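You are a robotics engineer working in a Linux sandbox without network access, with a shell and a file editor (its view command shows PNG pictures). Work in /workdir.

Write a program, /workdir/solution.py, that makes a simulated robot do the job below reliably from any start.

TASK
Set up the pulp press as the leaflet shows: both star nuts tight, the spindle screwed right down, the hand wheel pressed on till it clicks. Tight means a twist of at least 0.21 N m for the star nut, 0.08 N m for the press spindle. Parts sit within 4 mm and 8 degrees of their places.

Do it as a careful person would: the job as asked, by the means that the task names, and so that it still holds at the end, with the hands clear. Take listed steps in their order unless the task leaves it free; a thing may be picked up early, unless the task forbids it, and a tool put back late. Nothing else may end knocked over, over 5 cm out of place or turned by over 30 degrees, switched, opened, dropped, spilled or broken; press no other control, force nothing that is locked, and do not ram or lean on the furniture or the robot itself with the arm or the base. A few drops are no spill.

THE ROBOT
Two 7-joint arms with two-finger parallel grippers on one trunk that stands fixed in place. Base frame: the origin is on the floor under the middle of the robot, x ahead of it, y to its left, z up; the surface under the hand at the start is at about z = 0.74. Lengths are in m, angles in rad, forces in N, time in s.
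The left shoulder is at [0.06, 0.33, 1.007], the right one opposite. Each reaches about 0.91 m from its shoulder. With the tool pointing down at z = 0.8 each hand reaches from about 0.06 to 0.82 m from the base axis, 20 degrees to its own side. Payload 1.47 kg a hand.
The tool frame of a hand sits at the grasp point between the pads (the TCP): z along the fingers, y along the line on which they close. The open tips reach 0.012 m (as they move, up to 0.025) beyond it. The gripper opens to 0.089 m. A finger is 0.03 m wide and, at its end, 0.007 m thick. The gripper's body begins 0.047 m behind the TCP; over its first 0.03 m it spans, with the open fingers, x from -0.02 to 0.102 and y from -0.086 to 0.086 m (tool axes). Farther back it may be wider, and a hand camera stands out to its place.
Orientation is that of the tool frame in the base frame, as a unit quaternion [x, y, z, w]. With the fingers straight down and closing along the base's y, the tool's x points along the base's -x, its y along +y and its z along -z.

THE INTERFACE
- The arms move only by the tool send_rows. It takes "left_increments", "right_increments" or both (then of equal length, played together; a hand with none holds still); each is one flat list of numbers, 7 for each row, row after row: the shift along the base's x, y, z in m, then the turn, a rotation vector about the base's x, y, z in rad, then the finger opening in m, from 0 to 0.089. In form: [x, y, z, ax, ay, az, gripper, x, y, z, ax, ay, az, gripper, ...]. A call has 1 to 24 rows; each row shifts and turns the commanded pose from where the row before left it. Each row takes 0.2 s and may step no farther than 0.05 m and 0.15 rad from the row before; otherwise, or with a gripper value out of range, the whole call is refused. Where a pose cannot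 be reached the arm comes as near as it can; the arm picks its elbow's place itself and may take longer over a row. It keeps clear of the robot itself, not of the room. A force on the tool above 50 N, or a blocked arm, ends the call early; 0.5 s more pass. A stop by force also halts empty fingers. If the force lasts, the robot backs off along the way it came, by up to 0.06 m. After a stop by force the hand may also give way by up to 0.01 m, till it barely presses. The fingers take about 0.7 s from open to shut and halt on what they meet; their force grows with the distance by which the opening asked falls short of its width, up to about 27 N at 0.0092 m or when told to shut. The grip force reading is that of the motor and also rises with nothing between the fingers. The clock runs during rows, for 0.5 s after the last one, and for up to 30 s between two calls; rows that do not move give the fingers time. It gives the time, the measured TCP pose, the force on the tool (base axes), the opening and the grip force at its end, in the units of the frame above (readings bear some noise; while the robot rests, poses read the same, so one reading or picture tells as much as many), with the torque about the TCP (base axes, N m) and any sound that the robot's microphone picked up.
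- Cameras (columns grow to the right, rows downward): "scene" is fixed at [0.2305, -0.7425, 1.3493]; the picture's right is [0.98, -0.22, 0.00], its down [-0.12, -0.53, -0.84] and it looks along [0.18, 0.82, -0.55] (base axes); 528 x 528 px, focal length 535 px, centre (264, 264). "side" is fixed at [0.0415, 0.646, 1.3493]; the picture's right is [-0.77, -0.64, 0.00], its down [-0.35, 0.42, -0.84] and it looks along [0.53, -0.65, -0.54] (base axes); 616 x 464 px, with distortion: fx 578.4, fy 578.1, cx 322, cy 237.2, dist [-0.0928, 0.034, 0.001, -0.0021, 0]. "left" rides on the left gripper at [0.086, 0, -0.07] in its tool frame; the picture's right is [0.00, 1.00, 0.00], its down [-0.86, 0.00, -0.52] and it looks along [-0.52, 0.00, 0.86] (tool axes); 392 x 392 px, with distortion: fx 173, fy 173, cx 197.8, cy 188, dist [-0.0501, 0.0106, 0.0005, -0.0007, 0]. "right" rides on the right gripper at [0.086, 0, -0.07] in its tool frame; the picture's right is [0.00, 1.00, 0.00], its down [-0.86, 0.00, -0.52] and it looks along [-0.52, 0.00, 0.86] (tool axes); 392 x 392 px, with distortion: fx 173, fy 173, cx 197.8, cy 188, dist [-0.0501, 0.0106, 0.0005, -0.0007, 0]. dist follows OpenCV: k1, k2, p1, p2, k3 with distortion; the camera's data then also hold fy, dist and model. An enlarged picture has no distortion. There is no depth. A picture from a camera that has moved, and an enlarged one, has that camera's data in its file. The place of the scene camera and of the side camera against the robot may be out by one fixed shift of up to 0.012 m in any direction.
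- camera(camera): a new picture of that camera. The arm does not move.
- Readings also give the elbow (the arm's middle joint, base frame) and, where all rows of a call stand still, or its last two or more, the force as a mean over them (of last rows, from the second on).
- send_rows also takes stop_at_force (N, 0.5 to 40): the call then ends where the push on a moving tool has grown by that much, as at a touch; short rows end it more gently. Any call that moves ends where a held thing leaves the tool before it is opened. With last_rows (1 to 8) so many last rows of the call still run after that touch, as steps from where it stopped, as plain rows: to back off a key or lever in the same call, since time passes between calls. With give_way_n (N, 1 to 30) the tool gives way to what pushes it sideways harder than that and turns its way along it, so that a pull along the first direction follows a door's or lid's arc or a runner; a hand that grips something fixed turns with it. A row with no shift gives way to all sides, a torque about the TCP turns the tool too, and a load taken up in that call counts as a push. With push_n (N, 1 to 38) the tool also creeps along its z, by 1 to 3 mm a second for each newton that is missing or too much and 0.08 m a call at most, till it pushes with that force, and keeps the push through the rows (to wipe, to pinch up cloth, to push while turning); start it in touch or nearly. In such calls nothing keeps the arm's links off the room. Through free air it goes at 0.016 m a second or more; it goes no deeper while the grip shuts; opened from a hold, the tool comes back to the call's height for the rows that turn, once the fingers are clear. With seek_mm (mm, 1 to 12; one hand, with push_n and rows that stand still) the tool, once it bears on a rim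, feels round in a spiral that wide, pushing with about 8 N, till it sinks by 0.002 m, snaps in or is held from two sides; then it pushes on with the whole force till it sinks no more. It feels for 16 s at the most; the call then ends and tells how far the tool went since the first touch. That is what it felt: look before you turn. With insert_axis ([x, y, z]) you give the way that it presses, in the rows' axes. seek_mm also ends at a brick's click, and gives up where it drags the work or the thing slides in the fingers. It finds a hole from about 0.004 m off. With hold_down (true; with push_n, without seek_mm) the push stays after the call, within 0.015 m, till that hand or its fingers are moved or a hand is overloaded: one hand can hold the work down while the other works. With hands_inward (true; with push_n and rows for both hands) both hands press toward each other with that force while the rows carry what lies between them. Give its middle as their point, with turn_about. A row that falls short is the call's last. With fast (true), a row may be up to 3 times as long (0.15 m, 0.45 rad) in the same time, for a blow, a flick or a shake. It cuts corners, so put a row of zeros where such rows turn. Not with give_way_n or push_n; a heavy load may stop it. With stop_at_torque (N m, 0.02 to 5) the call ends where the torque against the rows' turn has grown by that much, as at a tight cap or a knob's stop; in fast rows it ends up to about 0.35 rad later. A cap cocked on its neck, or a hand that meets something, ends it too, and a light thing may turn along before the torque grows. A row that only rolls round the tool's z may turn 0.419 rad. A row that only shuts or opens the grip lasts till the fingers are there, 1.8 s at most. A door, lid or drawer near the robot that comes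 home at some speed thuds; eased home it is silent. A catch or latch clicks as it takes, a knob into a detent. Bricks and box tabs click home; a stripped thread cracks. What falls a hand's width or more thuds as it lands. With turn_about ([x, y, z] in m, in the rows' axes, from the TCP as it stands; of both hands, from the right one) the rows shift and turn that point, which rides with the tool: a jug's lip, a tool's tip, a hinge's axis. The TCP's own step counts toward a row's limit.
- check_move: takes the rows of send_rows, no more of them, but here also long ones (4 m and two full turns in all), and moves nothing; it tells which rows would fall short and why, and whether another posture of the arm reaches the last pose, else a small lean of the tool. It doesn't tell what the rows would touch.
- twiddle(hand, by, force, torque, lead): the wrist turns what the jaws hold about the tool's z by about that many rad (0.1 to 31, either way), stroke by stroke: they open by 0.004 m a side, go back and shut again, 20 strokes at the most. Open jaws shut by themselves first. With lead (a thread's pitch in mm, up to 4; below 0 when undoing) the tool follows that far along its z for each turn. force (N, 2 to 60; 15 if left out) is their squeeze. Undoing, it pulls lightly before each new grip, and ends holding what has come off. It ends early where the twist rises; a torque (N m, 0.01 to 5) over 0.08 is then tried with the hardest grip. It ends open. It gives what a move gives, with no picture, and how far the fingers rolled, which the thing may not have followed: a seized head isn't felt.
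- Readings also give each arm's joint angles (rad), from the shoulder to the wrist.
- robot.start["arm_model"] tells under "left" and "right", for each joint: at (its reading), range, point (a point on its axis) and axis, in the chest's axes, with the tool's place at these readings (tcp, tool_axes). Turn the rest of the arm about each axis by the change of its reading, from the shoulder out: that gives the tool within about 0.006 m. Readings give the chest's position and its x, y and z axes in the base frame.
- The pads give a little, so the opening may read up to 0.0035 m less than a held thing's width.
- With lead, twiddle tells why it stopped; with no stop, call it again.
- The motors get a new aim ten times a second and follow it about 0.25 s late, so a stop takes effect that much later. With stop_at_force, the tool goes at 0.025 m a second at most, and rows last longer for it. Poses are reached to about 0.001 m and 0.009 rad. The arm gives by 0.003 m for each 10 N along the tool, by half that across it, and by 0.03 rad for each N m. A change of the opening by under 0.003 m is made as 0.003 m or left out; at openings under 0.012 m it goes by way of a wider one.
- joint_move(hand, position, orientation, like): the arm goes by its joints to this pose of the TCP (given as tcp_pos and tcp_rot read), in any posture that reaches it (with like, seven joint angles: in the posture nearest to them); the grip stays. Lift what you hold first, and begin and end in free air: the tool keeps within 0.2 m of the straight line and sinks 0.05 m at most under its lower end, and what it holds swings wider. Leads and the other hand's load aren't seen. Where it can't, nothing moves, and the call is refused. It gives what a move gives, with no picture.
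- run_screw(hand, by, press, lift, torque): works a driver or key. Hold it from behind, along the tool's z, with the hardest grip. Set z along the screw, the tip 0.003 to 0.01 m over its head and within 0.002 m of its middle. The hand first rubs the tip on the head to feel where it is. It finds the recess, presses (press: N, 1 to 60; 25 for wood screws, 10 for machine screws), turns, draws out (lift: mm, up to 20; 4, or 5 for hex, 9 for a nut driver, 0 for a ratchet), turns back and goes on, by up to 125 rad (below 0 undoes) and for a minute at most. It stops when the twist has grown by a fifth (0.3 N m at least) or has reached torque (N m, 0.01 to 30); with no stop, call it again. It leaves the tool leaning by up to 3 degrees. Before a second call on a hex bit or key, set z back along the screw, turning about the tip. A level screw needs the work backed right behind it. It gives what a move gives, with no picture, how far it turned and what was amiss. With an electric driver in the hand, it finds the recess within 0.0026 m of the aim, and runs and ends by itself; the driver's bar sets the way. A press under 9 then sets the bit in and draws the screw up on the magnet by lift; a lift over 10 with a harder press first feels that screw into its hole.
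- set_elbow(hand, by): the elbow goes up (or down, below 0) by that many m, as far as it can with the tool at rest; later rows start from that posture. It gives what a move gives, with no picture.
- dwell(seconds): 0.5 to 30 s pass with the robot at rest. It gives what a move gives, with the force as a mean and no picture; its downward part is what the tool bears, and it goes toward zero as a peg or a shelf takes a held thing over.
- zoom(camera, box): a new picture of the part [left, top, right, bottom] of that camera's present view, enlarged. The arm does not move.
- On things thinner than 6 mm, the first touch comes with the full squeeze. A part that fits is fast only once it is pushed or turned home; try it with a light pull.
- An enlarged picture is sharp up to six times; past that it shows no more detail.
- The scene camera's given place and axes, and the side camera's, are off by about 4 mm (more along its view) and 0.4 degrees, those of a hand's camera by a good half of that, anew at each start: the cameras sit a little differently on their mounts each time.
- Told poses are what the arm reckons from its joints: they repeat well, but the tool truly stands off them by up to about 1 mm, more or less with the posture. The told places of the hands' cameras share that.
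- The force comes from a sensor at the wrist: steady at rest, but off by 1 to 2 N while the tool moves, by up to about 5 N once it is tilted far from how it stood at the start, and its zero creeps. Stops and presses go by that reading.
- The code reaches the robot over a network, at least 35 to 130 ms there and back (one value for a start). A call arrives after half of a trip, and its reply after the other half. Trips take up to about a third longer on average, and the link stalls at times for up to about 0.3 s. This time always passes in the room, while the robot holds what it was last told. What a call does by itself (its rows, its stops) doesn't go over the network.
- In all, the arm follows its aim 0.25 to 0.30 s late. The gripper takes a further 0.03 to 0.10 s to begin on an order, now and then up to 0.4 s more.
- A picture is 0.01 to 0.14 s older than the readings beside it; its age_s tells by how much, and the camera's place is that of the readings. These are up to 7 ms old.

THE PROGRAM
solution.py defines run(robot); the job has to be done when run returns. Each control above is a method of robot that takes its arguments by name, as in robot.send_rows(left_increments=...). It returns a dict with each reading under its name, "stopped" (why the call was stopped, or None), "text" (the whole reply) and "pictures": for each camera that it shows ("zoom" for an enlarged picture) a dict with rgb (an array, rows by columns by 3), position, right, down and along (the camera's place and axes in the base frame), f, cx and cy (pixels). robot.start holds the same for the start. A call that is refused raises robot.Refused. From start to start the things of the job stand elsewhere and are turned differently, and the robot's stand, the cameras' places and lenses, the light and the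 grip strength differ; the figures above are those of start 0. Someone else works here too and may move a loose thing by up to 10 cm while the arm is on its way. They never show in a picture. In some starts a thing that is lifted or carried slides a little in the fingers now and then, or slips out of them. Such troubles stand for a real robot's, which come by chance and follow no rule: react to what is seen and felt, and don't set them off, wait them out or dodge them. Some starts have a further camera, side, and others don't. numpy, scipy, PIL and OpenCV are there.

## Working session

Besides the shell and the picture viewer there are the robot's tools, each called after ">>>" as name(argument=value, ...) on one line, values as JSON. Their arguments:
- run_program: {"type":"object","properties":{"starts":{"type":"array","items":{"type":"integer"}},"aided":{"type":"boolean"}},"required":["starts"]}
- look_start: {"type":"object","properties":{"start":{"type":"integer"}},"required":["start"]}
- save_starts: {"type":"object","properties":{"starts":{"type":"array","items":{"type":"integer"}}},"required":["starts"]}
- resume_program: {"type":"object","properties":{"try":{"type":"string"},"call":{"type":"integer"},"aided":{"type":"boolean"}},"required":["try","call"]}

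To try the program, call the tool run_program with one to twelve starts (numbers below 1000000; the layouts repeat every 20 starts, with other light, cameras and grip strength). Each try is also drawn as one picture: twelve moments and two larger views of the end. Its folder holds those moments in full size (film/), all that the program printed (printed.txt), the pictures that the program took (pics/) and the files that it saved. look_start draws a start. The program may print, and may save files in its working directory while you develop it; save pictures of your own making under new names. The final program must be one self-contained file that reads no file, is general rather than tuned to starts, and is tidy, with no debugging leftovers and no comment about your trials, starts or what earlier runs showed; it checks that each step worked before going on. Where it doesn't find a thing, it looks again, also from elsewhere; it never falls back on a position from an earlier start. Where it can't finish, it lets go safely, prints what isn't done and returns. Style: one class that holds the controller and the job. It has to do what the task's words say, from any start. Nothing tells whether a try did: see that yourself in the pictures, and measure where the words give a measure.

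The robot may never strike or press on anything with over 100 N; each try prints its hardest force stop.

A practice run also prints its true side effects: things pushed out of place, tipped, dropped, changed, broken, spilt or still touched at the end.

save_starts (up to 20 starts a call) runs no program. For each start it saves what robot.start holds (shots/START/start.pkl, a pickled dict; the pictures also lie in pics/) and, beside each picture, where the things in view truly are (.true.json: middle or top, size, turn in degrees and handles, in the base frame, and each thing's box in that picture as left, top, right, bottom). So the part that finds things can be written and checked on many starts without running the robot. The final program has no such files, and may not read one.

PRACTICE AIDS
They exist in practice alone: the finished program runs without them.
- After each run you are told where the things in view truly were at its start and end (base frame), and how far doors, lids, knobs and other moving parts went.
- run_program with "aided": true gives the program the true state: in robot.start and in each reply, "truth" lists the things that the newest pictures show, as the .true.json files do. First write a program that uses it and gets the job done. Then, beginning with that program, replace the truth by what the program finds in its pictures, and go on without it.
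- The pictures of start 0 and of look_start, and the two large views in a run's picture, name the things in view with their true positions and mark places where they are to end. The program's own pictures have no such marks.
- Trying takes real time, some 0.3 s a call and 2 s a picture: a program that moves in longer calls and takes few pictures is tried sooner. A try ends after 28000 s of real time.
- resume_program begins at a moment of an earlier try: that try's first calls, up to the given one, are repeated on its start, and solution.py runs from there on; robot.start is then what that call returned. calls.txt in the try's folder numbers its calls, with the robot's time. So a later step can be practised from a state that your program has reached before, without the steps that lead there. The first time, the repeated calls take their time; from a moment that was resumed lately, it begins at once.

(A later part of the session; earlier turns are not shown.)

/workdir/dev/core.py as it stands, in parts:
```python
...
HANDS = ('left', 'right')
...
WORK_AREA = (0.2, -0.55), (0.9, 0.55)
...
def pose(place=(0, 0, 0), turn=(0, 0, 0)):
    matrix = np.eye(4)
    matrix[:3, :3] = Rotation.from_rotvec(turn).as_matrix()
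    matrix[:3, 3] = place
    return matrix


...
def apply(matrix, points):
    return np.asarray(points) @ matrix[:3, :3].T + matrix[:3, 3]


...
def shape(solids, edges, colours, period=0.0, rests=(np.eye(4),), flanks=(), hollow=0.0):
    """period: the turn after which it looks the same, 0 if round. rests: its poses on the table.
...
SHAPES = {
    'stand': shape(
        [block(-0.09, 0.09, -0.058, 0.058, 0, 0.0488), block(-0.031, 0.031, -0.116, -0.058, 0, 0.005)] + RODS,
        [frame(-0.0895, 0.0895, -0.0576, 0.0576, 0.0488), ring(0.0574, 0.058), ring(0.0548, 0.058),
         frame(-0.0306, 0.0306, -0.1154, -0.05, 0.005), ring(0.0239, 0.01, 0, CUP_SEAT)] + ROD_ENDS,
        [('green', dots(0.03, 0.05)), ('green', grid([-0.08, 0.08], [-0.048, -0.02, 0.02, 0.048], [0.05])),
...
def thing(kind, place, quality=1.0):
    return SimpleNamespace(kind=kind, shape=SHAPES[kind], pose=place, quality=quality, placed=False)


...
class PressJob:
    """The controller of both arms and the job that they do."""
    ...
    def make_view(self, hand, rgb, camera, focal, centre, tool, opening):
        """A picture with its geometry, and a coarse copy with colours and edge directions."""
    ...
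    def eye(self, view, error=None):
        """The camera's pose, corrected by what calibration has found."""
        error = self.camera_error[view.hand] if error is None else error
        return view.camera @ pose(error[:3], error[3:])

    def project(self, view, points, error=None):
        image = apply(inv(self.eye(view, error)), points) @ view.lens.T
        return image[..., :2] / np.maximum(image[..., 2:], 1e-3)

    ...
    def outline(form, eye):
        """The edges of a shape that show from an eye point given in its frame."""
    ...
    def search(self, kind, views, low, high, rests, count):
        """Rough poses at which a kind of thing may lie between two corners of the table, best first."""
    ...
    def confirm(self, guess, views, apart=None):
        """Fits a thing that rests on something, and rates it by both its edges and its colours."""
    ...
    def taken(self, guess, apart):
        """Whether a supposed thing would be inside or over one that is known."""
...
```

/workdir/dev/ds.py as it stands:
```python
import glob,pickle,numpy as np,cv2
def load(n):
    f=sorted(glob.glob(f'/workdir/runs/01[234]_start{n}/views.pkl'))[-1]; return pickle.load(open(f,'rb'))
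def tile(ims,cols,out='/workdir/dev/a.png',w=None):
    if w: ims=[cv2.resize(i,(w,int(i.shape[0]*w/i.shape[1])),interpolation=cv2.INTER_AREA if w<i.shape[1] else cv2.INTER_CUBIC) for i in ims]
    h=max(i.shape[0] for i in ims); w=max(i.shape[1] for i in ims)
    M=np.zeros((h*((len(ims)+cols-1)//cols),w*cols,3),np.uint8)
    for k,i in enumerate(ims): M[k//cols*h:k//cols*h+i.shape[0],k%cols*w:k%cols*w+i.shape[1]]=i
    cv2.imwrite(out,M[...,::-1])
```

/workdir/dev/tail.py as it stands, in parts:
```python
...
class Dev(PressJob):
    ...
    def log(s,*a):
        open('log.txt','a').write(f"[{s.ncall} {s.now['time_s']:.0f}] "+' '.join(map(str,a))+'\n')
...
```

```bash
cd /workdir; cat > dev/s.sh <<'EOF'
#!/bin/bash
# setbacks with context
for d in runs/$1_start*; do echo "== $d $(tail -1 $d/log.txt)"; grep -B${2:-2} SETBACK $d/log.txt | cut -c1-${3:-170}; done
EOF
chmod +x dev/s.sh; dev/s.sh 018 2 | grep -v "^--" | head -90
```

```text
== runs/018_start0 [717 1157] END real 1407
[84 137] look cup q 0.88 [0.3867 0.2491 0.74  ] d [-0.1  1.4  0. ] rot [ 0.  0. -0.] off [-0.3  0.1  0. ] tilt 0
[88 143]   width 0.0409
[88 143] SETBACK the left hand does not hold the part
[705 1135] check wheel q 0.99 [0.5147 0.0211 0.9209] d [-0.2  0.8  0.9] rot [0.5 0.  0. ] off [0.7 1.1 0.9] tilt 0
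[714 1152]     send_rows {'push_n': 38} ['heard: snap']
[715 1154] SETBACK the left hand did not get there (out of reach)
== runs/018_start1 [802 1126] END real 1206
[108 164] look pan q 0.76 [0.5179 0.2782 0.74  ] d [ 0.2 -0.2  0. ] rot [ 0.   0.  -0.3] off [ 0.7 -0.6  0. ] tilt 0
[112 170]   width 0.0
[112 170] SETBACK the left hand does not hold the part
[543 788] look spindle q 0.50 [ 0.4847 -0.4976  0.764 ] d [ 0.4 -0.4 -0.5] rot [-0.   0.5 -2.3] off [  60.3 -476.3    9.2] tilt 77
[552 804] look spindle q 0.43 [ 0.485  -0.4983  0.7625] d [ 0.3 -0.6 -1.5] rot [-2.7  0.3 -0.9] off [  60.3 -477.1    8.3] tilt 77
[552 804] SETBACK the spindle is not where it seemed to be
[591 851] look spindle q 0.52 [ 0.4802 -0.4813  0.7546] d [-1.2  0.2  0.6] rot [0.1 6.3 0.9] off [  43.3 -447.2    4.3] tilt 77
[600 866] look spindle q 0.44 [ 0.48   -0.4815  0.7545] d [-0.2 -0.3 -0.1] rot [-0.   2.2 -0.3] off [  43.2 -447.4    4.7] tilt 77
[600 866] SETBACK the spindle is not where it seemed to be
[639 915] look spindle q 0.54 [ 0.4815 -0.4653  0.7542] d [0.1 0.8 0.2] rot [ 0.2  1.8 -1.6] off [  44.7 -429.4    2.9] tilt 77
[648 930] look spindle q 0.47 [ 0.493  -0.4732  0.7651] d [0.  0.1 0.6] rot [-0.2 -6.3 -4.7] off [  81.9 -438.5   11.7] tilt 77
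[648 930] SETBACK the spindle is not where it seemed to be
[678 966] look spindle q 0.37 [ 0.4788 -0.4534  0.7553] d [-0.9 -0.2  0.8] rot [0.4 2.7 0.4] off [  42.2 -417.4    1.1] tilt 77
[687 980] look spindle q 0.45 [ 0.4782 -0.4481  0.7559] d [ 0.4 -0.4  1.9] rot [ 0.  -0.9  0.9] off [  41.2 -414.7    4. ] tilt 77
[687 980] SETBACK the spindle is not where it seemed to be
[716 1014] look spindle q 0.01 [ 0.8404 -0.3454  0.7644] d [-0.   0.2 -0. ] rot [ 1.   0.1 -1.5] off [ 412.3 -323.3    8.9] tilt 77
[725 1026] look spindle q 0.35 [ 0.763  -0.4795  0.7641] d [ 0.  -0.8 -0.4] rot [-0.6  0.6 -2.6] off [ 338.5 -458.2    9.4] tilt 77
[725 1026] SETBACK the spindle is not where it seemed to be
[754 1062] look spindle q 0.04 [ 0.8326 -0.3709  0.796 ] d [-0.6 -0.9  0. ] rot [ 0.  0. -0.] off [ 408.6 -336.9   31. ] tilt 77
[763 1074] look spindle q 0.37 [ 0.7696 -0.4703  0.7542] d [ 0.4 -0.3  0.2] rot [0.1 1.8 2. ] off [ 358.6 -436.7    2.1] tilt 77
[763 1074] SETBACK the spindle is not where it seemed to be
[792 1108] look spindle q 0.02 [ 0.8485 -0.3582  0.7644] d [ 1.4 -0.1  0.3] rot [-0.6 -0.   1.1] off [ 421.7 -336.7   10.2] tilt 77
[801 1120] look spindle q 0.37 [ 0.7669 -0.4755  0.7543] d [ 0.3  0.7 -0.2] rot [-0.2 -0.3 -0.3] off [ 334.8 -431.8   -0.6] tilt 77
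[801 1120] SETBACK the spindle is not where it seemed to be
== runs/018_start2 [742 1095] END real 1436
[263 380]     send_rows {'stop_at_force': 7} ["stopped in row 11 (left hand): the force on the tool changed by as much as was asked; the commanded pose now lies on the ro
[265 399] lower True seek miss [ 1.9  1.3 -0.8] F [-14.6, 1.6, 14.5]
[267 402] SETBACK the left hand did not get there (out of reach)
[730 1077] check wheel q 0.96 [0.4657 0.0678 0.9206] d [0.8 0.2 0.6] rot [-0.4 -0.  -0. ] off [-0.3 -1.2  0.6] tilt 0
[739 1091]     send_rows {'push_n': 38} ['heard: snap']
[740 1092] SETBACK the left hand did not get there (out of reach)
== runs/018_start3 [648 1021] END real 1310
[636 1000] check wheel q 0.99 [0.5238 0.0669 0.9208] d [0.2 0.1 0.8] rot [ 0.5  0.3 -0. ] off [-0.1 -0.1  0.8] tilt 0
[645 1016]     send_rows {'push_n': 38} ['heard: snap']
[646 1017] SETBACK the left hand did not get there (out of reach)
== runs/018_start4 [640 978] END real 1297
[629 963] check wheel q 0.99 [ 0.4945 -0.0226  0.9209] d [-0.9  0.1  0.9] rot [0.  0.4 0. ] off [-1.5  1.4  0.9] tilt 0
[637 974]     send_rows {'push_n': 38} ['heard: snap']
[638 975] SETBACK the right hand did not get there (out of reach)
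== runs/018_start5 [747 1149] END real 1444
[185 280]     send_rows {} ['stopped in row 5 (right hand): the held thing left the tool; the commanded pose is now the measured one']
[185 280]   width 0.0128
[185 280] SETBACK the right hand did not get there (stopped in row 5 (right hand): the held thing left the tool; the commanded pose is now the measured one)
[400 578] look nut q 0.95 [ 0.3122 -0.1349  0.74  ] d [0.5 0.5 0. ] rot [ 0.   0.  -2.8] off [-0.8  1.1  0. ] tilt 0
[404 584]   width 0.0253
[404 584] SETBACK the right hand does not hold the part
[736 1134] check wheel q 1.00 [0.4032 0.0181 0.9208] d [ 1.  -0.2  0.8] rot [-0.3 -0.2  0. ] off [0.2 1.1 0.8] tilt 0
[744 1145]     send_rows {'push_n': 38} ['heard: snap']
[745 1146] SETBACK the right hand did not get there (out of reach)
```

```bash
cd /workdir; sed -n '/STEP nut/,$p' runs/018_start0/log.txt | cut -c1-190 | grep -v "stop_at_" | head -90
```

```text
[301 454] STEP nut
[301 454] PICK nut right w 0.031 tilt 0 0 cost 0.3 [ 0.3544 -0.227   0.74  ] -> [ 0.5144 -0.0527  0.899 ]
[306 461] look nut q 0.87 [ 0.3538 -0.2277  0.74  ] d [-0.  -0.1  0. ] rot [ 0.   0.  -1.9] off [0.8 0.3 0. ] tilt 0
[311 469]   width 0.0307
[316 476] load nut q 0.95 [ 0.5158 -0.0535  0.9381] d [ 0.4 -0.5 -1. ] rot [ 0.5  0.2 -0. ] off [ 0.8 -0.6 -0.9] tilt 0
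[317 476] seat rods q 0.67 [0.5142 0.0202 0.74  ] d [-0.1 -0.2  0. ] rot [ 0.  0. -0.] off [1.2 0.2 0. ] tilt 0
[320 480] lower True  miss [ 0.2 -0.2  0.2] F [0.1, -0.2, 0.6]
[324 484] check nut q 1.00 [ 0.5143 -0.0531  0.899 ] d [ 0.1 -0.2 -0. ] rot [ 0.6  0.3 -0.3] off [ 0.4 -0.1 -0. ] tilt 0
[334 503] stroke left 62 5.32 False z 0.9257 F [0.3, 0.4, 0.1] T [0.02, 0.11, 0.0] w 0.0307
[340 515] stroke left 62 5.32 False z 0.9248 F [3.4, -0.7, 0.8] T [-0.06, 0.01, 0.05] w 0.0313
[346 527] stroke left 62 5.32 False z 0.923 F [0.2, 0.0, -0.1] T [0.05, 0.1, 0.03] w 0.0316
[352 539] stroke left 62 5.33 False z 0.9224 F [0.0, 3.0, 0.1] T [0.0, 0.09, 0.04] w 0.0319
[358 552] stroke left 62 5.33 False z 0.9213 F [0.2, 0.0, 0.0] T [0.05, 0.09, 0.06] w 0.0316
[364 564] stroke left 62 5.33 False z 0.9198 F [-0.7, 3.6, -0.1] T [-0.01, 0.09, 0.05] w 0.0313
[370 576] stroke left 62 5.32 False z 0.9199 F [0.9, -0.6, -0.1] T [0.07, 0.04, 0.0] w 0.0307
[376 586] stroke left 62 0.60 True z 0.9194 F [1.0, 0.0, 0.4] T [0.25, 0.0, -0.14] w 0.0307
[387 596] tighten True [0.02, 0.23, 0.33, 0.4, 0.34, 0.47, 0.56] 0.0307
[399 608] tighten True [0.02, 0.38, 0.38, 0.33, 0.25, 0.21, 0.49, 0.59] 0.0307
[412 621] tighten True [0.01, 0.45, 0.41, 0.39, 0.26, 0.24, 0.36, 0.48, 0.61] 0.0313
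[415 625] STEP nut
[415 625] PICK nut right w 0.031 tilt 0 0 cost 0.6 [ 0.4257 -0.1099  0.74  ] -> [0.5142 0.0933 0.899 ]
[421 636] look nut q 0.88 [ 0.4259 -0.1097  0.74  ] d [0. 0. 0.] rot [0. 0. 0.] off [0.9 0.3 0. ] tilt 0
[426 644]   width 0.0307
[431 651] load nut q 0.99 [0.5146 0.0933 0.9385] d [ 0.6 -0.6 -0.6] rot [0.7 0.2 0. ] off [ 0.6 -0.7 -0.5] tilt 1
[432 651] seat rods q 0.67 [0.5142 0.0198 0.74  ] d [-0.1 -0.5  0. ] rot [0. 0. 0.] off [ 1.2 -0.2  0. ] tilt 0
[435 656] lower True  miss [ 0.  -0.   0.2] F [-1.8, -1.8, 5.7]
[439 659] check nut q 0.99 [0.514  0.0927 0.8988] d [-0.1 -0.1 -0.2] rot [ 0.6 -0.1  1.4] off [ 1.  -0.4 -0.2] tilt 0
[449 679] stroke left 62 5.32 False z 0.9259 F [0.4, 3.2, 2.8] T [0.09, 0.08, 0.05] w 0.0316
[455 692] stroke left 62 5.32 False z 0.9245 F [0.3, -0.2, 0.4] T [0.1, 0.08, 0.03] w 0.0319
[461 704] stroke left 62 5.33 False z 0.9232 F [2.7, 0.9, 1.7] T [0.16, 0.11, 0.05] w 0.0316
[467 716] stroke left 62 5.33 False z 0.9224 F [3.2, 0.4, 0.4] T [0.13, 0.1, 0.05] w 0.0316
[473 728] stroke left 62 5.32 False z 0.9213 F [0.4, 3.0, 3.0] T [-0.16, 0.16, 0.02] w 0.0307
[479 741] stroke left 62 5.33 False z 0.9197 F [-0.7, 3.3, 2.8] T [0.09, 0.12, 0.04] w 0.0313
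[485 753] stroke left 62 5.33 False z 0.9191 F [1.3, 2.4, 0.5] T [0.05, 0.07, 0.05] w 0.0316
[491 762] stroke left 62 0.52 True z 0.9192 F [0.4, 1.5, 0.4] T [0.06, 0.07, -0.07] w 0.0313
[504 774] tighten True [0.02, 0.1, 0.02, 0.21, 0.3, 0.31, 0.36, 0.48, 0.5] 0.0307
[511 780] tighten True [0.01, 0.57, 0.6] 0.0313
[519 788] tighten True [0.02, 0.17, 0.56, 0.59] 0.0313
[522 791] STEP spindle
[533 808] look spindle q 0.60 [ 0.4977 -0.1733  0.755 ] d [0.  0.7 1. ] rot [ 1.5  2.4 -0.2] off [ 1.8 -0.2  0.9] tilt 92
[533 808] PICK spindle right w 0.012 tilt 4 4 cost 6.6 [ 0.4977 -0.1733  0.755 ] -> [ 0.3704 -0.1576  0.7542]
[543 844]   width 0.0139
[550 860] lower True  miss [ 0.2 -0.9  0.7] F [-0.6, 0.0, 1.1]
[562 878] look spindle q 0.72 [ 0.3718 -0.161   0.7557] d [-1.3 -0.5  1.2] rot [ 0.7 -0.  -0.1] off [0.3 1.4 0.7] tilt 77
[562 878] PICK spindle right w 0.0276 tilt 34 42 cost 3.8 [ 0.3718 -0.161   0.7557] -> [0.5148 0.0206 0.921 ]
[572 894]   width 0.0273
[577 901] load spindle q 0.88 [0.5153 0.0221 0.9643] d [ 0.4  1.1 -6.7] rot [-0.7  0.1  0. ] off [ 0.3 -0.  -3.7] tilt 0
[578 901] seat beam q 0.53 [0.515  0.0206 0.876 ] d [0.2 0.  0. ] rot [ 0.   0.  -0.1] off [1.  0.6 0.5] tilt 0
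[581 907] lower True  miss [-0.4 -0.3 -0.1] F [0.1, 0.1, 0.1]
[585 910] check spindle q 0.92 [0.5149 0.021  0.921 ] d [-0.   0.4 -0. ] rot [-0.1 -0.1  0. ] off [ 1.  1. -0.] tilt 0
[595 931] stroke left 62 5.32 False z 0.9377 F [0.7, 2.7, 0.7] T [0.02, 0.09, 0.05] w 0.0279
[601 943] stroke left 62 5.33 False z 0.9352 F [0.1, -0.1, 0.5] T [0.06, 0.02, 0.02] w 0.0276
[607 955] stroke left 62 5.33 False z 0.9353 F [0.3, 3.2, 3.3] T [0.06, 0.13, 0.06] w 0.0279
[613 968] stroke left 62 5.32 False z 0.9336 F [0.2, -0.4, 0.8] T [0.08, 0.05, 0.02] w 0.0276
[619 977] stroke left 62 0.21 True z 0.9323 F [0.6, -0.4, 0.3] T [0.08, 0.08, 0.03] w 0.0276
[640 996] tighten False [0.03, 0.06, 0.06, 0.06, 0.06, 0.06, 0.06, 0.06, 0.06, 0.06, 0.06, 0.04, 0.06, 0.05, 0.06, 0.06, 0.06] 0.0279
[646 1005] stroke left 62 5.33 False z 0.9317 F [2.7, 0.8, 0.4] T [0.12, 0.11, 0.05] w 0.0279
[657 1046] stroke left 62 5.33 False z 0.9303 F [0.2, 2.6, 0.1] T [0.08, -0.02, 0.06] w 0.0276
[667 1080] stroke left 62 4.76 True z 0.9292 F [0.6, 1.6, 0.7] T [0.11, 0.1, -0.04] w 0.0279
[677 1091] tighten True [0.04, 0.13, 0.13, 0.15, 0.17, 0.18] 0.0276
[680 1095] STEP wheel
[680 1095] PICK wheel right w 0.0577 tilt 0 0 cost 0.0 [ 0.476  -0.2635  0.74  ] -> [0.5149 0.021  0.92  ]
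[686 1107] look wheel q 0.90 [ 0.4758 -0.2645  0.74  ] d [-1.2 -2.   0. ] rot [0. 0. 0.] off [0.8 0.5 0. ] tilt 0
[691 1115]   width 0.0577
[697 1127] load wheel q 1.00 [0.516  0.0217 0.9904] d [0.3 0.9 0.7] rot [ 0.   0.1 -0. ] off [ 1.  -0.3  0.4] tilt 0
[698 1127] seat spindle q 0.92 [0.5148 0.0204 0.911 ] d [-0.1 -0.7  0. ] rot [ 0.  0. -0.] off [0.8 0.4 0. ] tilt 0
[701 1132] lower True  miss [0.1 0.1 1. ] F [-0.1, 0.3, 0.8]
[705 1135] check wheel q 0.99 [0.5147 0.0211 0.9209] d [-0.2  0.8  0.9] rot [0.5 0.  0. ] off [0.7 1.1 0.9] tilt 0
[714 1152]     send_rows {'push_n': 38} ['heard: snap']
[715 1154] SETBACK the left hand did not get there (out of reach)
[717 1157] END real 1407
```

```bash
cd /workdir; grep -h "tighten" runs/018_start*/log.txt | cut -c1-170; sed -n '/STEP beam/,/STEP nut/p' runs/018_start2/log.txt | cut -c1-330; sed -n '/STEP pan/,/STEP basket/p' runs/018_start1/log.txt | cut -c1-200; grep stock runs/018_start1/log.txt; grep -h "cal " runs/018*/log.txt
```

```text
[387 596] tighten True [0.02, 0.23, 0.33, 0.4, 0.34, 0.47, 0.56] 0.0307
[399 608] tighten True [0.02, 0.38, 0.38, 0.33, 0.25, 0.21, 0.49, 0.59] 0.0307
[412 621] tighten True [0.01, 0.45, 0.41, 0.39, 0.26, 0.24, 0.36, 0.48, 0.61] 0.0313
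[504 774] tighten True [0.02, 0.1, 0.02, 0.21, 0.3, 0.31, 0.36, 0.48, 0.5] 0.0307
[511 780] tighten True [0.01, 0.57, 0.6] 0.0313
[519 788] tighten True [0.02, 0.17, 0.56, 0.59] 0.0313
[640 996] tighten False [0.03, 0.06, 0.06, 0.06, 0.06, 0.06, 0.06, 0.06, 0.06, 0.06, 0.06, 0.04, 0.06, 0.05, 0.06, 0.06, 0.06] 0.0279
[677 1091] tighten True [0.04, 0.13, 0.13, 0.15, 0.17, 0.18] 0.0276
[385 574] tighten True [0.01, 0.1, 0.18, 0.18, 0.44, 0.32, 0.59, 0.63] 0.0308
[398 585] tighten True [-0.0, 0.48, 0.42, 0.36, 0.3, 0.21, 0.29, 0.53, 0.57] 0.0312
[412 597] tighten True [0.01, 0.68, 0.43, 0.39, 0.38, 0.31, 0.25, 0.25, 0.58, 0.57] 0.0312
[503 738] tighten True [0.03, 0.21, 0.27, 0.31, 0.25, 0.35, 0.29, 0.36, 0.47, 0.54] 0.0308
[511 745] tighten True [0.02, 0.45, 0.54, 0.57] 0.0312
[520 754] tighten True [0.02, 0.24, 0.42, 0.57, 0.7] 0.0312
[396 582] tighten True [-0.01, 0.18, 0.28, 0.42, 0.47, 0.46] 0.0312
[407 591] tighten True [0.0, 0.27, 0.2, 0.11, 0.36, 0.52, 0.56] 0.0312
[419 601] tighten True [0.0, 0.34, 0.27, 0.21, 0.14, 0.29, 0.56, 0.45] 0.0316
[519 754] tighten True [-0.01, 0.1, 0.0, 0.17, 0.2, 0.33, 0.34, 0.48, 0.46] 0.0308
[526 760] tighten True [-0.01, 0.46, 0.5] 0.0312
[540 773] tighten True [-0.01, 0.36, 0.52, 0.43, 0.39, 0.15, 0.27, 0.24, 0.16, 0.31] 0.0308
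[622 891] tighten False [-0.0, 0.01, 0.01, 0.01, 0.01, 0.02, 0.01, 0.01, 0.0, 0.01, 0.01, 0.01, 0.01, 0.01, 0.01, 0.01, 0.0] 0.0276
[649 913] tighten False [0.0, -0.01, 0.0, 0.0, 0.01, 0.01, 0.01, 0.02, 0.02, 0.01, 0.02, 0.01, 0.03, -0.0, 0.02, 0.02, 0.02] 0.028
[703 1042] tighten True [0.0, 0.09, 0.1, 0.12, 0.13, 0.1, 0.16, 0.16] 0.028
[336 518] tighten True [0.0, 0.09, 0.03, 0.18, 0.29, 0.29, 0.23, 0.2, 0.1, 0.35] 0.0308
[347 528] tighten True [-0.01, 0.08, 0.36, 0.19, 0.39, 0.58, 0.49] 0.0311
[361 541] tighten True [0.0, 0.29, 0.27, 0.16, 0.09, 0.41, 0.52, 0.35, 0.39, 0.29] 0.0319
[453 687] tighten True [-0.01, 0.1, -0.01, 0.19, 0.19, 0.19, 0.34, 0.4, 0.52, 0.47] 0.0311
[461 695] tighten True [-0.02, 0.37, 0.45, 0.43] 0.0316
[475 708] tighten True [-0.01, 0.38, 0.4, 0.41, 0.36, 0.27, 0.27, 0.17, 0.11, 0.25] 0.0308
[568 858] tighten False [-0.01, 0.0, 0.02, 0.01, 0.01, 0.01, 0.01, 0.01, 0.01, 0.0, 0.01, -0.0, 0.0, 0.0, -0.0, 0.01, 0.01] 0.0277
[608 958] tighten True [-0.0, 0.07, 0.09, 0.09, 0.1, 0.11, 0.12, 0.12] 0.0277
[334 493] tighten True [-0.03, 0.08, 0.04, 0.33, 0.43, 0.51] 0.0312
[347 504] tighten True [-0.01, 0.35, 0.29, 0.14, 0.37, 0.44, 0.42, 0.47, 0.54] 0.0312
[360 514] tighten True [-0.02, 0.45, 0.33, 0.32, 0.26, 0.22, 0.17, 0.43, 0.44] 0.0312
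[452 661] tighten True [-0.03, 0.03, 0.22, 0.19, 0.18, 0.22, 0.35, 0.42, 0.45] 0.0307
[459 668] tighten True [-0.03, 0.5, 0.6] 0.0312
[467 674] tighten True [-0.02, 0.3, 0.5, 0.5] 0.0312
[547 787] tighten False [-0.01, -0.0, -0.01, -0.0, -0.0, -0.01, -0.01, -0.01, -0.01, -0.01, -0.01, -0.0, -0.0, -0.01, -0.01, -0.0, -0.0] 0.0271
[600 922] tighten True [-0.01, 0.08, 0.08, 0.09, 0.1, 0.11, 0.12] 0.0281
[363 538] tighten True [-0.0, 0.26, 0.14, 0.4, 0.41, 0.52, 0.45, 0.56, 0.67] 0.0314
[377 550] tighten True [-0.0, 0.51, 0.41, 0.36, 0.31, 0.24, 0.16, 0.43, 0.58, 0.48] 0.0317
[391 563] tighten True [-0.0, 0.58, 0.44, 0.4, 0.37, 0.29, 0.22, 0.36, 0.54, 0.53] 0.0314
[520 763] tighten True [-0.01, 0.25, 0.17, 0.33, 0.37, 0.42, 0.5, 0.54] 0.0307
[533 775] tighten True [-0.01, 0.4, 0.35, 0.32, 0.21, 0.23, 0.01, 0.45, 0.61] 0.0314
[547 787] tighten True [-0.01, 0.53, 0.41, 0.43, 0.29, 0.24, 0.2, 0.14, 0.46, 0.62] 0.0314
[709 1098] tighten True [-0.01, 0.05, 0.06, 0.07, 0.08, 0.1, 0.11, 0.12] 0.0282
[223 332] STEP beam
[223 332] PICK beam left w 0.0279 tilt 0 0 cost 0.1 [0.2663 0.0499 0.74  ] -> [0.4659 0.068  0.876 ]
[228 337] look beam q 0.86 [0.2675 0.0505 0.74  ] d [-1.3  1.1  0. ] rot [0.  0.  0.4] off [0.5 0.5 0.5] tilt 0
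[233 345]   width 0.028
[238 350] load beam q 0.94 [0.4166 0.0623 0.9386] d [0.3 0.1 0.4] rot [0.  0.1 0.1] off [0.7 0.3 0.1] tilt 0
[239 350] seat rods q 0.62 [0.4663 0.0684 0.74  ] d [0.4 0.4 0. ] rot [0.  0.  0.1] off [-0.6  0.4  0. ] tilt 0
[243 357]     send_rows {'stop_at_force': 7} ["stopped in row 12 (left hand): the force on the tool changed by as much as was asked; the commanded pose now lies on the row's line, as far along as the tool got"]
[243 357] lower False  miss [ 1.1  0.  10. ] F [2.1, -0.4, -1.4]
[247 360] load beam q 0.79 [0.4163 0.0627 0.9371] d [ 0.1  0.2 -0.6] rot [-4.  -0.4 -0.2] off [ 0.2  0.3 -0.4] tilt 4
[248 360] seat rods q 0.38 [0.4659 0.0685 0.74  ] d [-0.   0.5  0. ] rot [0. 0. 0.] off [-1.   0.6  0. ] tilt 0
[252 365]     send_rows {'stop_at_force': 7} ["stopped in row 5 (left hand): the force on the tool changed by as much as was asked; the commanded pose now lies on the row's line, as far along as the tool got"]
[253 369]     send_rows {'push_n': 8, 'seek_mm': 4, 'insert_axis': [0, 0, -1]} ['stopped in row 2 (left hand): it sank and bears again, or is held from two sides; the commanded pose is now the measured one']
[254 370]     send_rows {'stop_at_force': 7} ["stopped in row 3 (left hand): the force on the tool changed by as much as was asked; the commanded pose now lies on the row's line, as far along as the tool got"]
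[254 370] lower False seek miss [ 1.3 -0.3 15.6] F [0.2, 0.0, -1.7]
[258 374] load beam q 0.95 [0.416  0.0632 0.9387] d [-0.2 -0.3  0.7] rot [ 0.2 -0.1 -0. ] off [0.  0.2 0.2] tilt 0
[259 374] seat rods q 0.58 [0.4663 0.0681 0.74  ] d [0.5 0.2 0. ] rot [0.  0.  0.1] off [-0.5  0.1  0. ] tilt 0
[263 380]     send_rows {'stop_at_force': 7} ["stopped in row 11 (left hand): the force on the tool changed by as much as was asked; the commanded pose now lies on the row's line, as far along as the tool got"]
[265 399] lower True seek miss [ 1.9  1.3 -0.8] F [-14.6, 1.6, 14.5]
[267 402] SETBACK the left hand did not get there (out of reach)
[277 412] look beam q 0.69 [0.4677 0.0699 0.8752] d [0. 0. 0.] rot [0. 0. 0.] off [-0.2  1.  -0.3] tilt 0
[277 412] PICK beam left w 0.0279 tilt 1 0 cost 0.0 [0.4677 0.0699 0.8752] -> [0.4659 0.068  0.876 ]
[282 419] look beam q 0.76 [0.4682 0.0696 0.8752] d [0. 0. 0.] rot [0. 0. 0.] off [ 0.2  0.7 -0.3] tilt 0
[287 426]   width 0.028
[292 429] load beam q 0.93 [0.416  0.0636 0.9393] d [0.4 0.2 1.1] rot [0.6 0.2 0.2] off [ 1.1  0.5 -0.2] tilt 0
[293 429] seat rods q 0.50 [0.4655 0.0687 0.74  ] d [-0.3  0.7  0. ] rot [ 0.  0. -0.] off [-1.3 -0.2  0. ] tilt 0
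[297 434]     send_rows {'stop_at_force': 7} ["stopped in row 5 (left hand): the force on the tool changed by as much as was asked; the commanded pose now lies on the row's line, as far along as the tool got"]
[297 434] lower False  miss [ 0.1 -1.  31.6] F [0.3, 0.2, -1.6]
[301 437] load beam q 0.85 [0.4165 0.0626 0.9386] d [0.2 0.  0.5] rot [0.1 0.1 0.1] off [0.5 0.6 0.1] tilt 0
[302 437] seat rods q 0.48 [0.4664 0.0689 0.74  ] d [0.5 1.  0. ] rot [0.  0.  0.1] off [-0.5 -0.1  0. ] tilt 0
[306 444]     send_rows {'stop_at_force': 7} ["stopped in row 15 (left hand): the force on the tool changed by as much as was asked; the commanded pose now lies on the row's line, as far along as the tool got"]
[306 444] lower True seek miss [0.7 0.  0.2] F [2.0, 0.5, -1.4]
[310 447] check beam q 0.88 [0.4668 0.0689 0.8757] d [ 0.5  0.  -0.3] rot [0.3 0.1 0.2] off [0.9 0.9 0.2] tilt 0
[310 447] STEP nut
[103 159] STEP pan
[103 159] PICK pan left w 0.0047 tilt 0 0 cost 0.3 [0.5182 0.2774 0.74  ] -> [0.4654 0.0718 0.79  ]
[108 164] look pan q 0.76 [0.5179 0.2782 0.74  ] d [ 0.2 -0.2  0. ] rot [ 0.   0.  -0.3] off [ 0.7 -0.6  0. ] tilt 0
[112 170]   width 0.0
[112 170] SETBACK the left hand does not hold the part
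[122 182] look pan q 0.04 [0.518 0.279 0.74 ] d [0.1 0.7 0. ] rot [ 0.  0. -1.] off [-60.4  66.    0. ] tilt 0
[131 194] look pan q 0.81 [0.5793 0.212  0.74  ] d [-0.6 -2.2  0. ] rot [0. 0. 2.] off [ 1.  -0.9  0. ] tilt 0
[140 207] look pan q 0.89 [0.5794 0.2121 0.74  ] d [0. 0. 0.] rot [0. 0. 0.] off [ 1.2 -0.7  0. ] tilt 0
[140 207] PICK pan left w 0.0047 tilt 0 0 cost 0.1 [0.5794 0.2121 0.74  ] -> [0.4654 0.0718 0.79  ]
[145 213] look pan q 0.87 [0.579  0.2125 0.74  ] d [0. 0. 0.] rot [0. 0. 0.] off [ 0.7 -0.4  0. ] tilt 0
[150 220]   width 0.0052
[155 228] load pan q 0.64 [0.4663 0.0737 0.8292] d [  0.7   1.3 -10.5] rot [ 1.2 -0.3 -0.1] off [-0.8  2.5 -0.9] tilt 2
[156 228] seat stand q 0.79 [0.4657 0.0718 0.74  ] d [ 0.4 -0.   0. ] rot [ 0.   0.  -0.2] off [ 0.7 -0.1  0. ] tilt 0
[159 233] lower True  miss [-0.8  0.4 -2.3] F [-0.8, 0.6, 4.0]
[163 236] check pan q 0.58 [0.4657 0.0738 0.7906] d [-0.1  2.1  0.6] rot [0.3 1.  2.5] off [ 0.9  3.2 -3.1] tilt 4
[163 236] STEP basket
[78 94] stock [('stand', 0.66, [0.465, 0.072, 0.74]), ('basket', 0.69, [0.358, 0.276, 0.74]), ('wheel', 0.72, [0.452, -0.216, 0.74]), ('pan', 0.75, [0.518, 0.277, 0.74]), ('plate', 0.74, [0.25, 0.204, 0.74]), ('peg board', 0.62, [0.497, -0.089, 0.74]), ('beam', 0.76, [0.261, 0.028, 0.74]), ('cup', 0.57, [0.26, 0.294, 0.74]), ('bottle', 0.89, [0.41, -0.37, 0.74]), ('bottle', 0.85, [0.49, -0.37, 0.74]), ('bottle', 0.83, [0.41, -0.295, 0.74]), ('bottle', 0.83, [0.33, -0.37, 0.74]), ('bottle', 0.8, [0.491, -0.295, 0.74]), ('bottle', 0.78, [0.33, -0.295, 0.74]), ('column', 0.72, [0.497, -0.088, 0.75]), ('column', 0.7, [0.554, -0.07, 0.75]), ('nut', 0.66, [0.343, -0.117, 0.74]), ('nut', 0.62, [0.264, -0.103, 0.74]), ('spindle', 0.47, [0.479, -0.498, 0.754])]
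[78 99] cal {'left': array([-2.3, -0.7,  0.9,  0.6, -0.2,  0.7]), 'right': array([ 1.5,  0.6,  0.9, -2.9,  0.7, -0.2])}
[78 94] cal {'left': array([-1. ,  0.1, -0.4,  2.4,  0.1,  0.3]), 'right': array([ 3.3,  0.2, -0. , -2.4,  0.7, -0.7])}
[78 93] cal {'left': array([-0.4,  2.7,  0.9,  1.9,  0.8,  0.5]), 'right': array([-0.8, -2.9, -0.8, -2.8, -0.7, -0.1])}
[78 98] cal {'left': array([ 0.9, -0.6, -5.8, -1.9,  1.7,  0.6]), 'right': array([-1.2, -0.3,  0.6, -1.7, -2.7, -1.1])}
[78 91] cal {'left': array([-1.5, -0.2, -2.3, -2.8, -3.9, -1.8]), 'right': array([-1.3, -1.5,  1.6, -3.2, -1.3, -0.3])}
[78 96] cal {'left': array([-0.1, -1.8,  0.1, -4. , -1. , -0.5]), 'right': array([-0.2,  1.1, -6.2, -0.6, -1.3, -0.7])}
```

View /workdir/runs/018_start1/film.png

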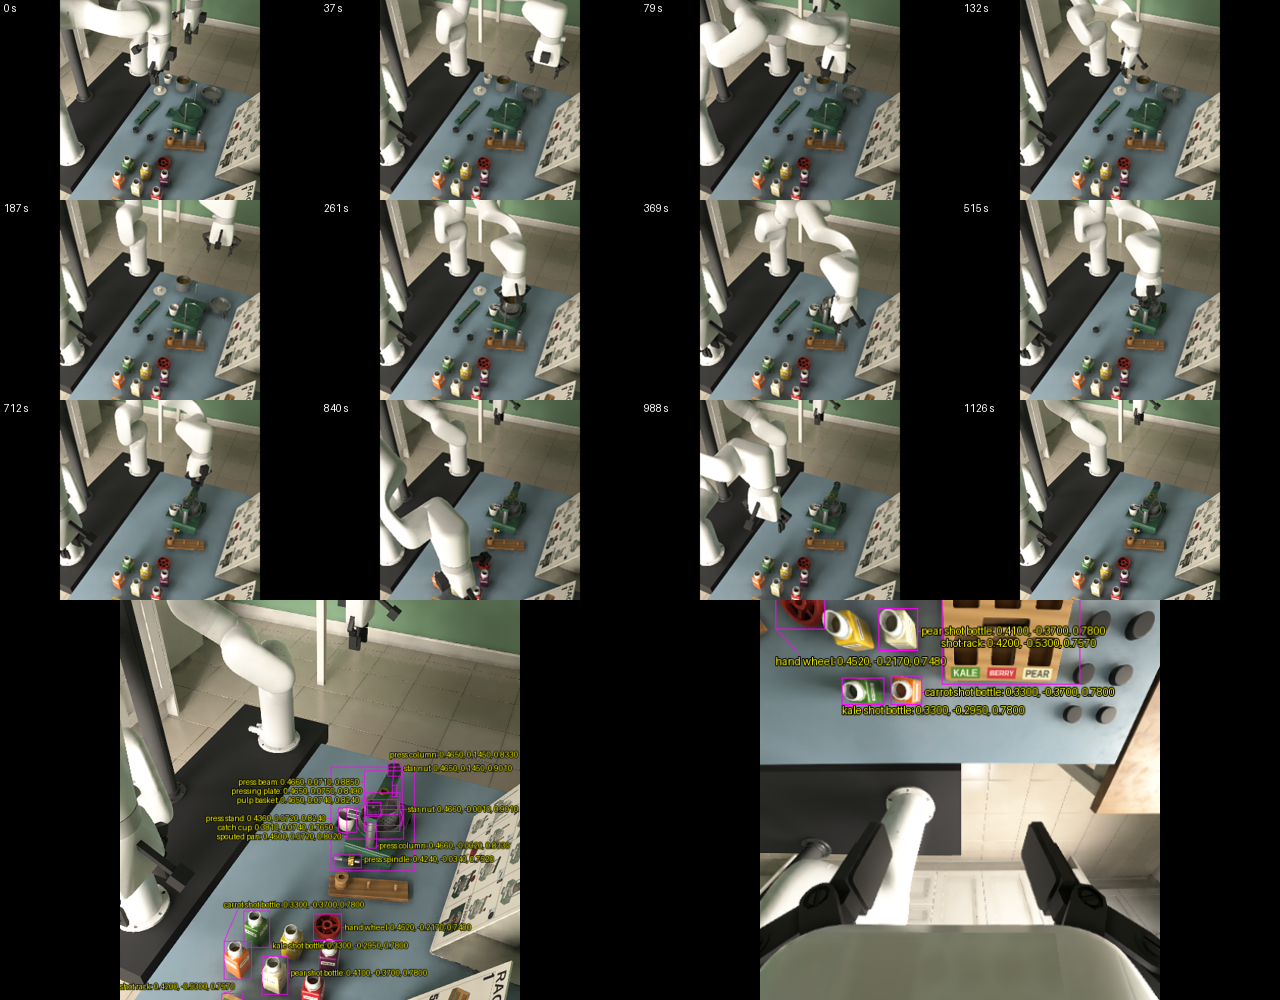

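```bash
cd /workdir
cat > dev/off.py <<'EOF'
# offline job rebuilt from a run's views.pkl
import sys,pickle,cv2,numpy as np
sys.path.insert(0,'/workdir/dev')
from core import *
np.set_printoptions(precision=3,suppress=True,linewidth=200)
def records(d):
    R=[]
    with open(f'/workdir/runs/{d}/views.pkl','rb') as f:
        while True:
            try: R.append(pickle.load(f))
            except EOFError: return R
def job(R,at=None):
    j=PressJob.__new__(PressJob); r=[x for x in R if at is None or x['id']<=at][-1]
    j.camera_error={h:np.zeros(6) for h in HANDS}
    for x in R:
        if x['id']>78: j.camera_error[x['args'][0]]=x['err']
    j.table_colour=R[-1]['table']; j.ghosts=[]; j.things=[]
    for k,p,pl in r['things']: t=thing(k,p); t.placed=pl; j.things.append(t)
    return j
def view(j,r):
    a=r['args']; rgb=cv2.imdecode(a[1],1); v=j.make_view(a[0],rgb,*a[2:]); v.rgb=rgb; v.id=r['id']; return v
def draw(j,v,items,s=1.0):
    im=cv2.resize(v.rgb,None,fx=s,fy=s,interpolation=cv2.INTER_CUBIC)
    for r in items:
        for u in j.project(v,apply(r.pose,j.outline(r.shape,apply(inv(r.pose),j.eye(v)[:3,3]))[:,0])):
            if abs(u).max()<1e4: cv2.circle(im,(int(u[0]*16*s-8),int(u[1]*16*s-8)),12,(255,0,255),-1,cv2.LINE_AA,4)
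    return im
EOF
export OMP_NUM_THREADS=1; cat > dev/o1.py <<'EOF'
from off import *
from ds import tile
R=records('018_start1'); j=job(R,90); V=[view(j,r) for r in R if r['id']<=78]
j.things=[t for t in j.things if t.kind!='spindle']
g=j.search('spindle',V,*WORK_AREA,SHAPES['spindle'].rests,6)
for x in g: print(round(x.quality,2),x.pose[:3,3],x.pose[:3,2],j.taken(x,None),round(j.confirm(x,V).quality,2))
print('near')
g=j.search('spindle',V,(.39,-.06),(.46,0),SHAPES['spindle'].rests,2)
for x in g: print(round(x.quality,2),x.pose[:3,3],x.pose[:3,2],j.taken(x,None),round(j.confirm(x,V).quality,2))
ims=[]
for v in V:
    u=j.project(v,np.array([[.424,-.034,.752]]))[0]
    if (u>20).all() and (u<v.rgb.shape[0]-20).all():
        im=draw(j,v,g[:1]); h=int(.05*v.lens[0,0]/.25); u=u.astype(int); ims.append(cv2.resize(im[max(u[1]-h,0):u[1]+h,max(u[0]-h,0):u[0]+h],(240,240)))
tile(ims,5,w=240)
EOF
cd dev; python o1.py
```

```text
0.55 [ 0.481 -0.494  0.764] [0.968 0.126 0.218] False 0.46
0.49 [ 0.479 -0.497  0.754] [0.968 0.126 0.218] False 0.48
0.48 [ 0.485 -0.487  0.754] [ 0.997  0.079 -0.02 ] False 0.43
0.47 [ 0.482 -0.479  0.764] [0.938 0.269 0.218] False 0.46
0.46 [0.37  0.275 0.796] [0. 0. 1.] True 0.41
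0.46 [0.349 0.295 0.796] [0. 0. 1.] True 0.44
0.46 [ 0.484 -0.481  0.754] [ 0.976 -0.02   0.218] False 0.43
0.44 [0.358 0.275 0.796] [0. 0. 1.] True 0.45
0.43 [ 0.487 -0.461  0.754] [-0.057  0.974  0.218] False 0.46
0.43 [0.352 0.286 0.764] [-0.597  0.772  0.218] True 0.0
0.42 [0.367 0.295 0.796] [0. 0. 1.] True 0.42
0.42 [ 0.484 -0.461  0.764] [ 0.976 -0.02   0.218] False 0.39
0.42 [ 0.481 -0.475  0.754] [ 0.991  0.129 -0.02 ] False 0.44
0.4 [ 0.487 -0.46   0.754] [-0.108  0.994 -0.02 ] False 0.46
0.4 [ 0.836 -0.421  0.796] [0. 0. 1.] False 0.39
0.4 [0.355 0.287 0.754] [-0.723  0.691 -0.02 ] True 0.0
0.39 [0.374 0.263 0.796] [0. 0. 1.] True 0.39
0.39 [ 0.887 -0.358  0.754] [0.372 0.902 0.218] False 0.39
0.39 [0.337 0.281 0.764] [-0.913  0.346  0.218] True 0.0
0.39 [0.353 0.293 0.754] [-0.388  0.896  0.218] True 0.0
0.38 [0.347 0.272 0.764] [-0.921 -0.323  0.218] True 0.0
0.38 [ 0.409 -0.305  0.754] [ 0.1   -0.995 -0.02 ] True 0.28
0.37 [0.344 0.287 0.754] [-0.296  0.93   0.218] True 0.0
0.37 [0.346 0.278 0.754] [-0.757  0.654 -0.02 ] True 0.0
near
0.23 [ 0.437 -0.036  0.754] [0.975 0.028 0.218] False 0.47
0.21 [ 0.437 -0.037  0.754] [ 0.999  0.029 -0.02 ] False 0.46
0.21 [ 0.444 -0.063  0.796] [0. 0. 1.] False 0.26
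0.18 [ 0.437 -0.033  0.764] [0.975 0.028 0.218] False 0.43
0.17 [ 0.458 -0.054  0.796] [0. 0. 1.] False 0.23
```

View /workdir/dev/a.png

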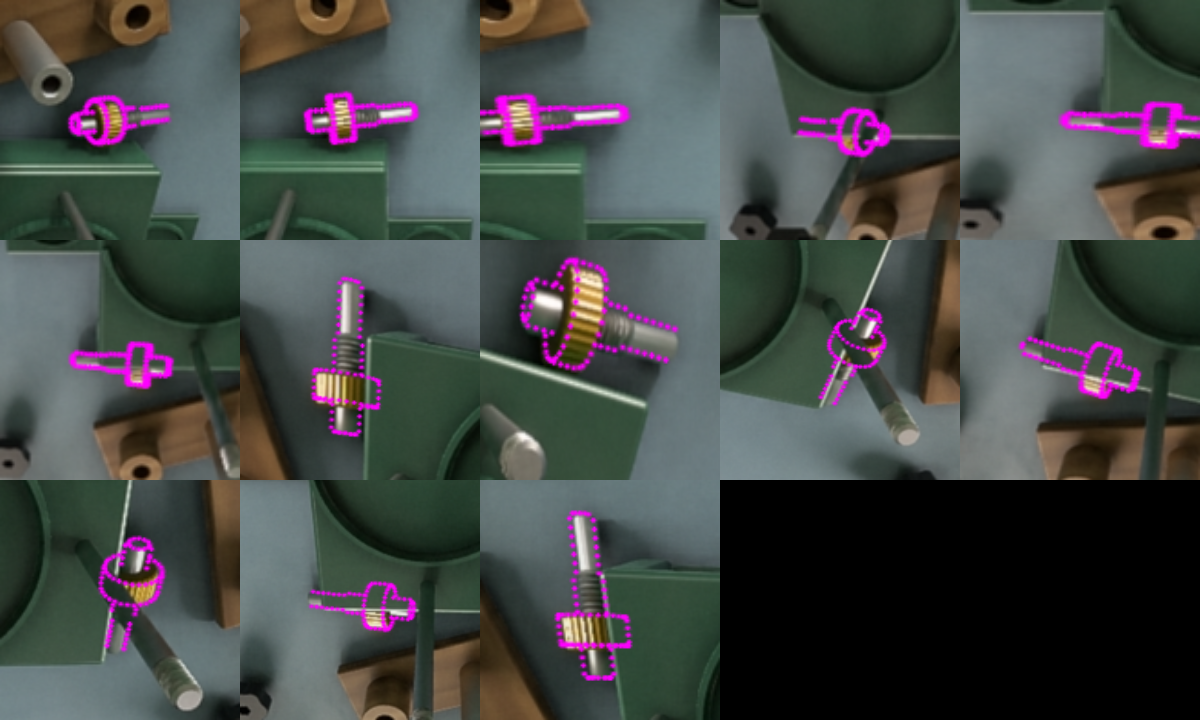

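```bash
cd /workdir; cat > dev/st.py <<'EOF'
import sys,glob,re,numpy as np,collections
np.set_printoptions(precision=1,suppress=True,linewidth=200)
D=collections.defaultdict(list); L=collections.Counter()
for f in [f for a in sys.argv[1:] for f in glob.glob(f'/workdir/runs/{a}_start*/log.txt')]:
    for l in open(f):
        m=re.search(r'STEP (\w+)',l)
        if m: st=m[1]
        m=re.search(r'\] (load|seat|check) (\w+) q (\S+) \[.*?\] d \[(.*?)\] rot \[(.*?)\](?: off \[(.*?)\] tilt (\d+))?',l)
        if m: D[st,m[1]].append([float(m[3]),np.hypot(*map(float,m[4].split()[:2])),float(m[4].split()[2])]+([np.hypot(*map(float,m[6].split()[:2])),float(m[7])] if m[6] else [0,0]))
        m=re.search(r'lower (\w+)',l)
        if m: L[st,m[1]]+=1
for k,v in sorted(D.items()):
    v=np.array(v); print('%-8s%-6s n%3d q %.2f/%.2f dxy %.1f/%.1f dz %.1f..%.1f off %.1f/%.1f tilt %d'%(*k,len(v),np.median(v[:,0]),v[:,0].min(),np.median(v[:,1]),v[:,1].max(),v[:,2].min(),v[:,2].max(),np.median(v[:,3]),v[:,3].max(),v[:,4].max()))
print({k[0]:n for k,n in L.items() if k[1]=='False'})
EOF
python dev/st.py 018; grep -h -A0 "lower False" runs/018*/log.txt | cut -c1-100
```

```text
basket  check  n  6 q 0.97/0.46 dxy 0.6/1.7 dz 0.0..0.6 off 0.6/3.6 tilt 0
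basket  load   n  8 q 0.95/0.87 dxy 0.7/1.4 dz -5.9..0.6 off 0.8/1.1 tilt 4
basket  seat   n  8 q 0.82/0.71 dxy 0.6/1.7 dz 0.0..0.0 off 1.2/2.2 tilt 4
beam    check  n  6 q 0.90/0.81 dxy 0.4/0.7 dz -0.3..0.7 off 1.2/1.3 tilt 0
beam    load   n 10 q 0.90/0.79 dxy 0.4/0.9 dz -0.6..1.2 off 0.8/1.3 tilt 4
beam    seat   n 10 q 0.66/0.38 dxy 0.7/1.9 dz 0.0..0.0 off 1.1/1.5 tilt 0
column  check  n 12 q 0.93/0.88 dxy 0.4/1.0 dz -0.0..0.2 off 1.1/2.1 tilt 0
column  load   n 12 q 0.84/0.68 dxy 0.4/0.9 dz -1.4..0.7 off 1.0/2.0 tilt 1
column  seat   n 12 q 0.97/0.92 dxy 0.3/1.8 dz 0.0..0.0 off 1.3/1.7 tilt 0
cup     check  n  6 q 0.82/0.80 dxy 0.9/3.0 dz 0.0..0.7 off 0.9/1.2 tilt 0
cup     load   n  6 q 0.81/0.38 dxy 0.5/0.9 dz -6.3..0.8 off 0.7/2.6 tilt 4
cup     seat   n  6 q 0.90/0.65 dxy 1.1/1.9 dz 0.0..0.0 off 0.8/3.4 tilt 0
nut     check  n 12 q 0.99/0.97 dxy 0.2/0.9 dz -0.2..0.2 off 1.1/2.1 tilt 0
nut     load   n 14 q 0.97/0.62 dxy 0.8/1.6 dz -8.8..1.7 off 1.1/2.7 tilt 1
nut     seat   n 14 q 0.67/0.57 dxy 0.3/1.7 dz 0.0..0.0 off 1.3/1.8 tilt 0
pan     check  n  6 q 0.83/0.58 dxy 1.2/2.1 dz 0.1..0.8 off 1.4/3.3 tilt 4
pan     load   n  6 q 0.73/0.64 dxy 1.1/1.5 dz -10.5..0.5 off 0.5/2.6 tilt 2
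pan     seat   n  6 q 0.80/0.77 dxy 1.5/2.4 dz 0.0..0.0 off 0.9/1.8 tilt 0
plate   check  n  6 q 0.81/0.77 dxy 0.7/1.3 dz -0.2..0.2 off 0.5/2.4 tilt 0
plate   load   n  7 q 0.83/0.79 dxy 0.4/0.6 dz -0.7..0.3 off 0.9/1.5 tilt 1
plate   seat   n  7 q 0.94/0.47 dxy 0.4/0.8 dz 0.0..0.0 off 0.8/3.8 tilt 0
spindle check  n  5 q 0.92/0.82 dxy 0.2/0.4 dz 0.0..0.2 off 1.4/1.5 tilt 0
spindle load   n  5 q 0.81/0.72 dxy 0.9/1.2 dz -6.7..0.3 off 1.4/1.8 tilt 2
spindle seat   n  5 q 0.95/0.53 dxy 1.6/2.4 dz 0.0..0.0 off 1.2/1.6 tilt 0
wheel   check  n  5 q 0.99/0.96 dxy 0.8/1.0 dz 0.6..0.9 off 1.2/2.1 tilt 0
wheel   load   n  5 q 0.99/0.58 dxy 0.9/1.2 dz -2.0..0.7 off 1.0/1.6 tilt 1
wheel   seat   n  5 q 0.92/0.84 dxy 0.4/0.7 dz 0.0..0.0 off 1.2/1.5 tilt 0
{'beam': 3, 'nut': 2, 'basket': 2, 'plate': 1}
[181 270] lower False  miss [0.6 0.  4.2] F [0.5, 0.0, -1.4]
--
[214 328] lower False  miss [ 0.7 -0.7 19.3] F [0.3, -0.1, 0.4]
--
[183 265] lower False  miss [ 1.  -0.6  5.5] F [0.2, 0.0, -1.3]
--
[243 357] lower False  miss [ 1.1  0.  10. ] F [2.1, -0.4, -1.4]
--
[254 370] lower False seek miss [ 1.3 -0.3 15.6] F [0.2, 0.0, -1.7]
--
[297 434] lower False  miss [ 0.1 -1.  31.6] F [0.3, 0.2, -1.6]
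--
[441 631] lower False  miss [0.3 0.4 6.4] F [0.1, 1.1, 0.2]
--
[286 418] lower False  miss [ 0.2 -0.8  9.5] F [-0.6, 0.0, 0.8]
```

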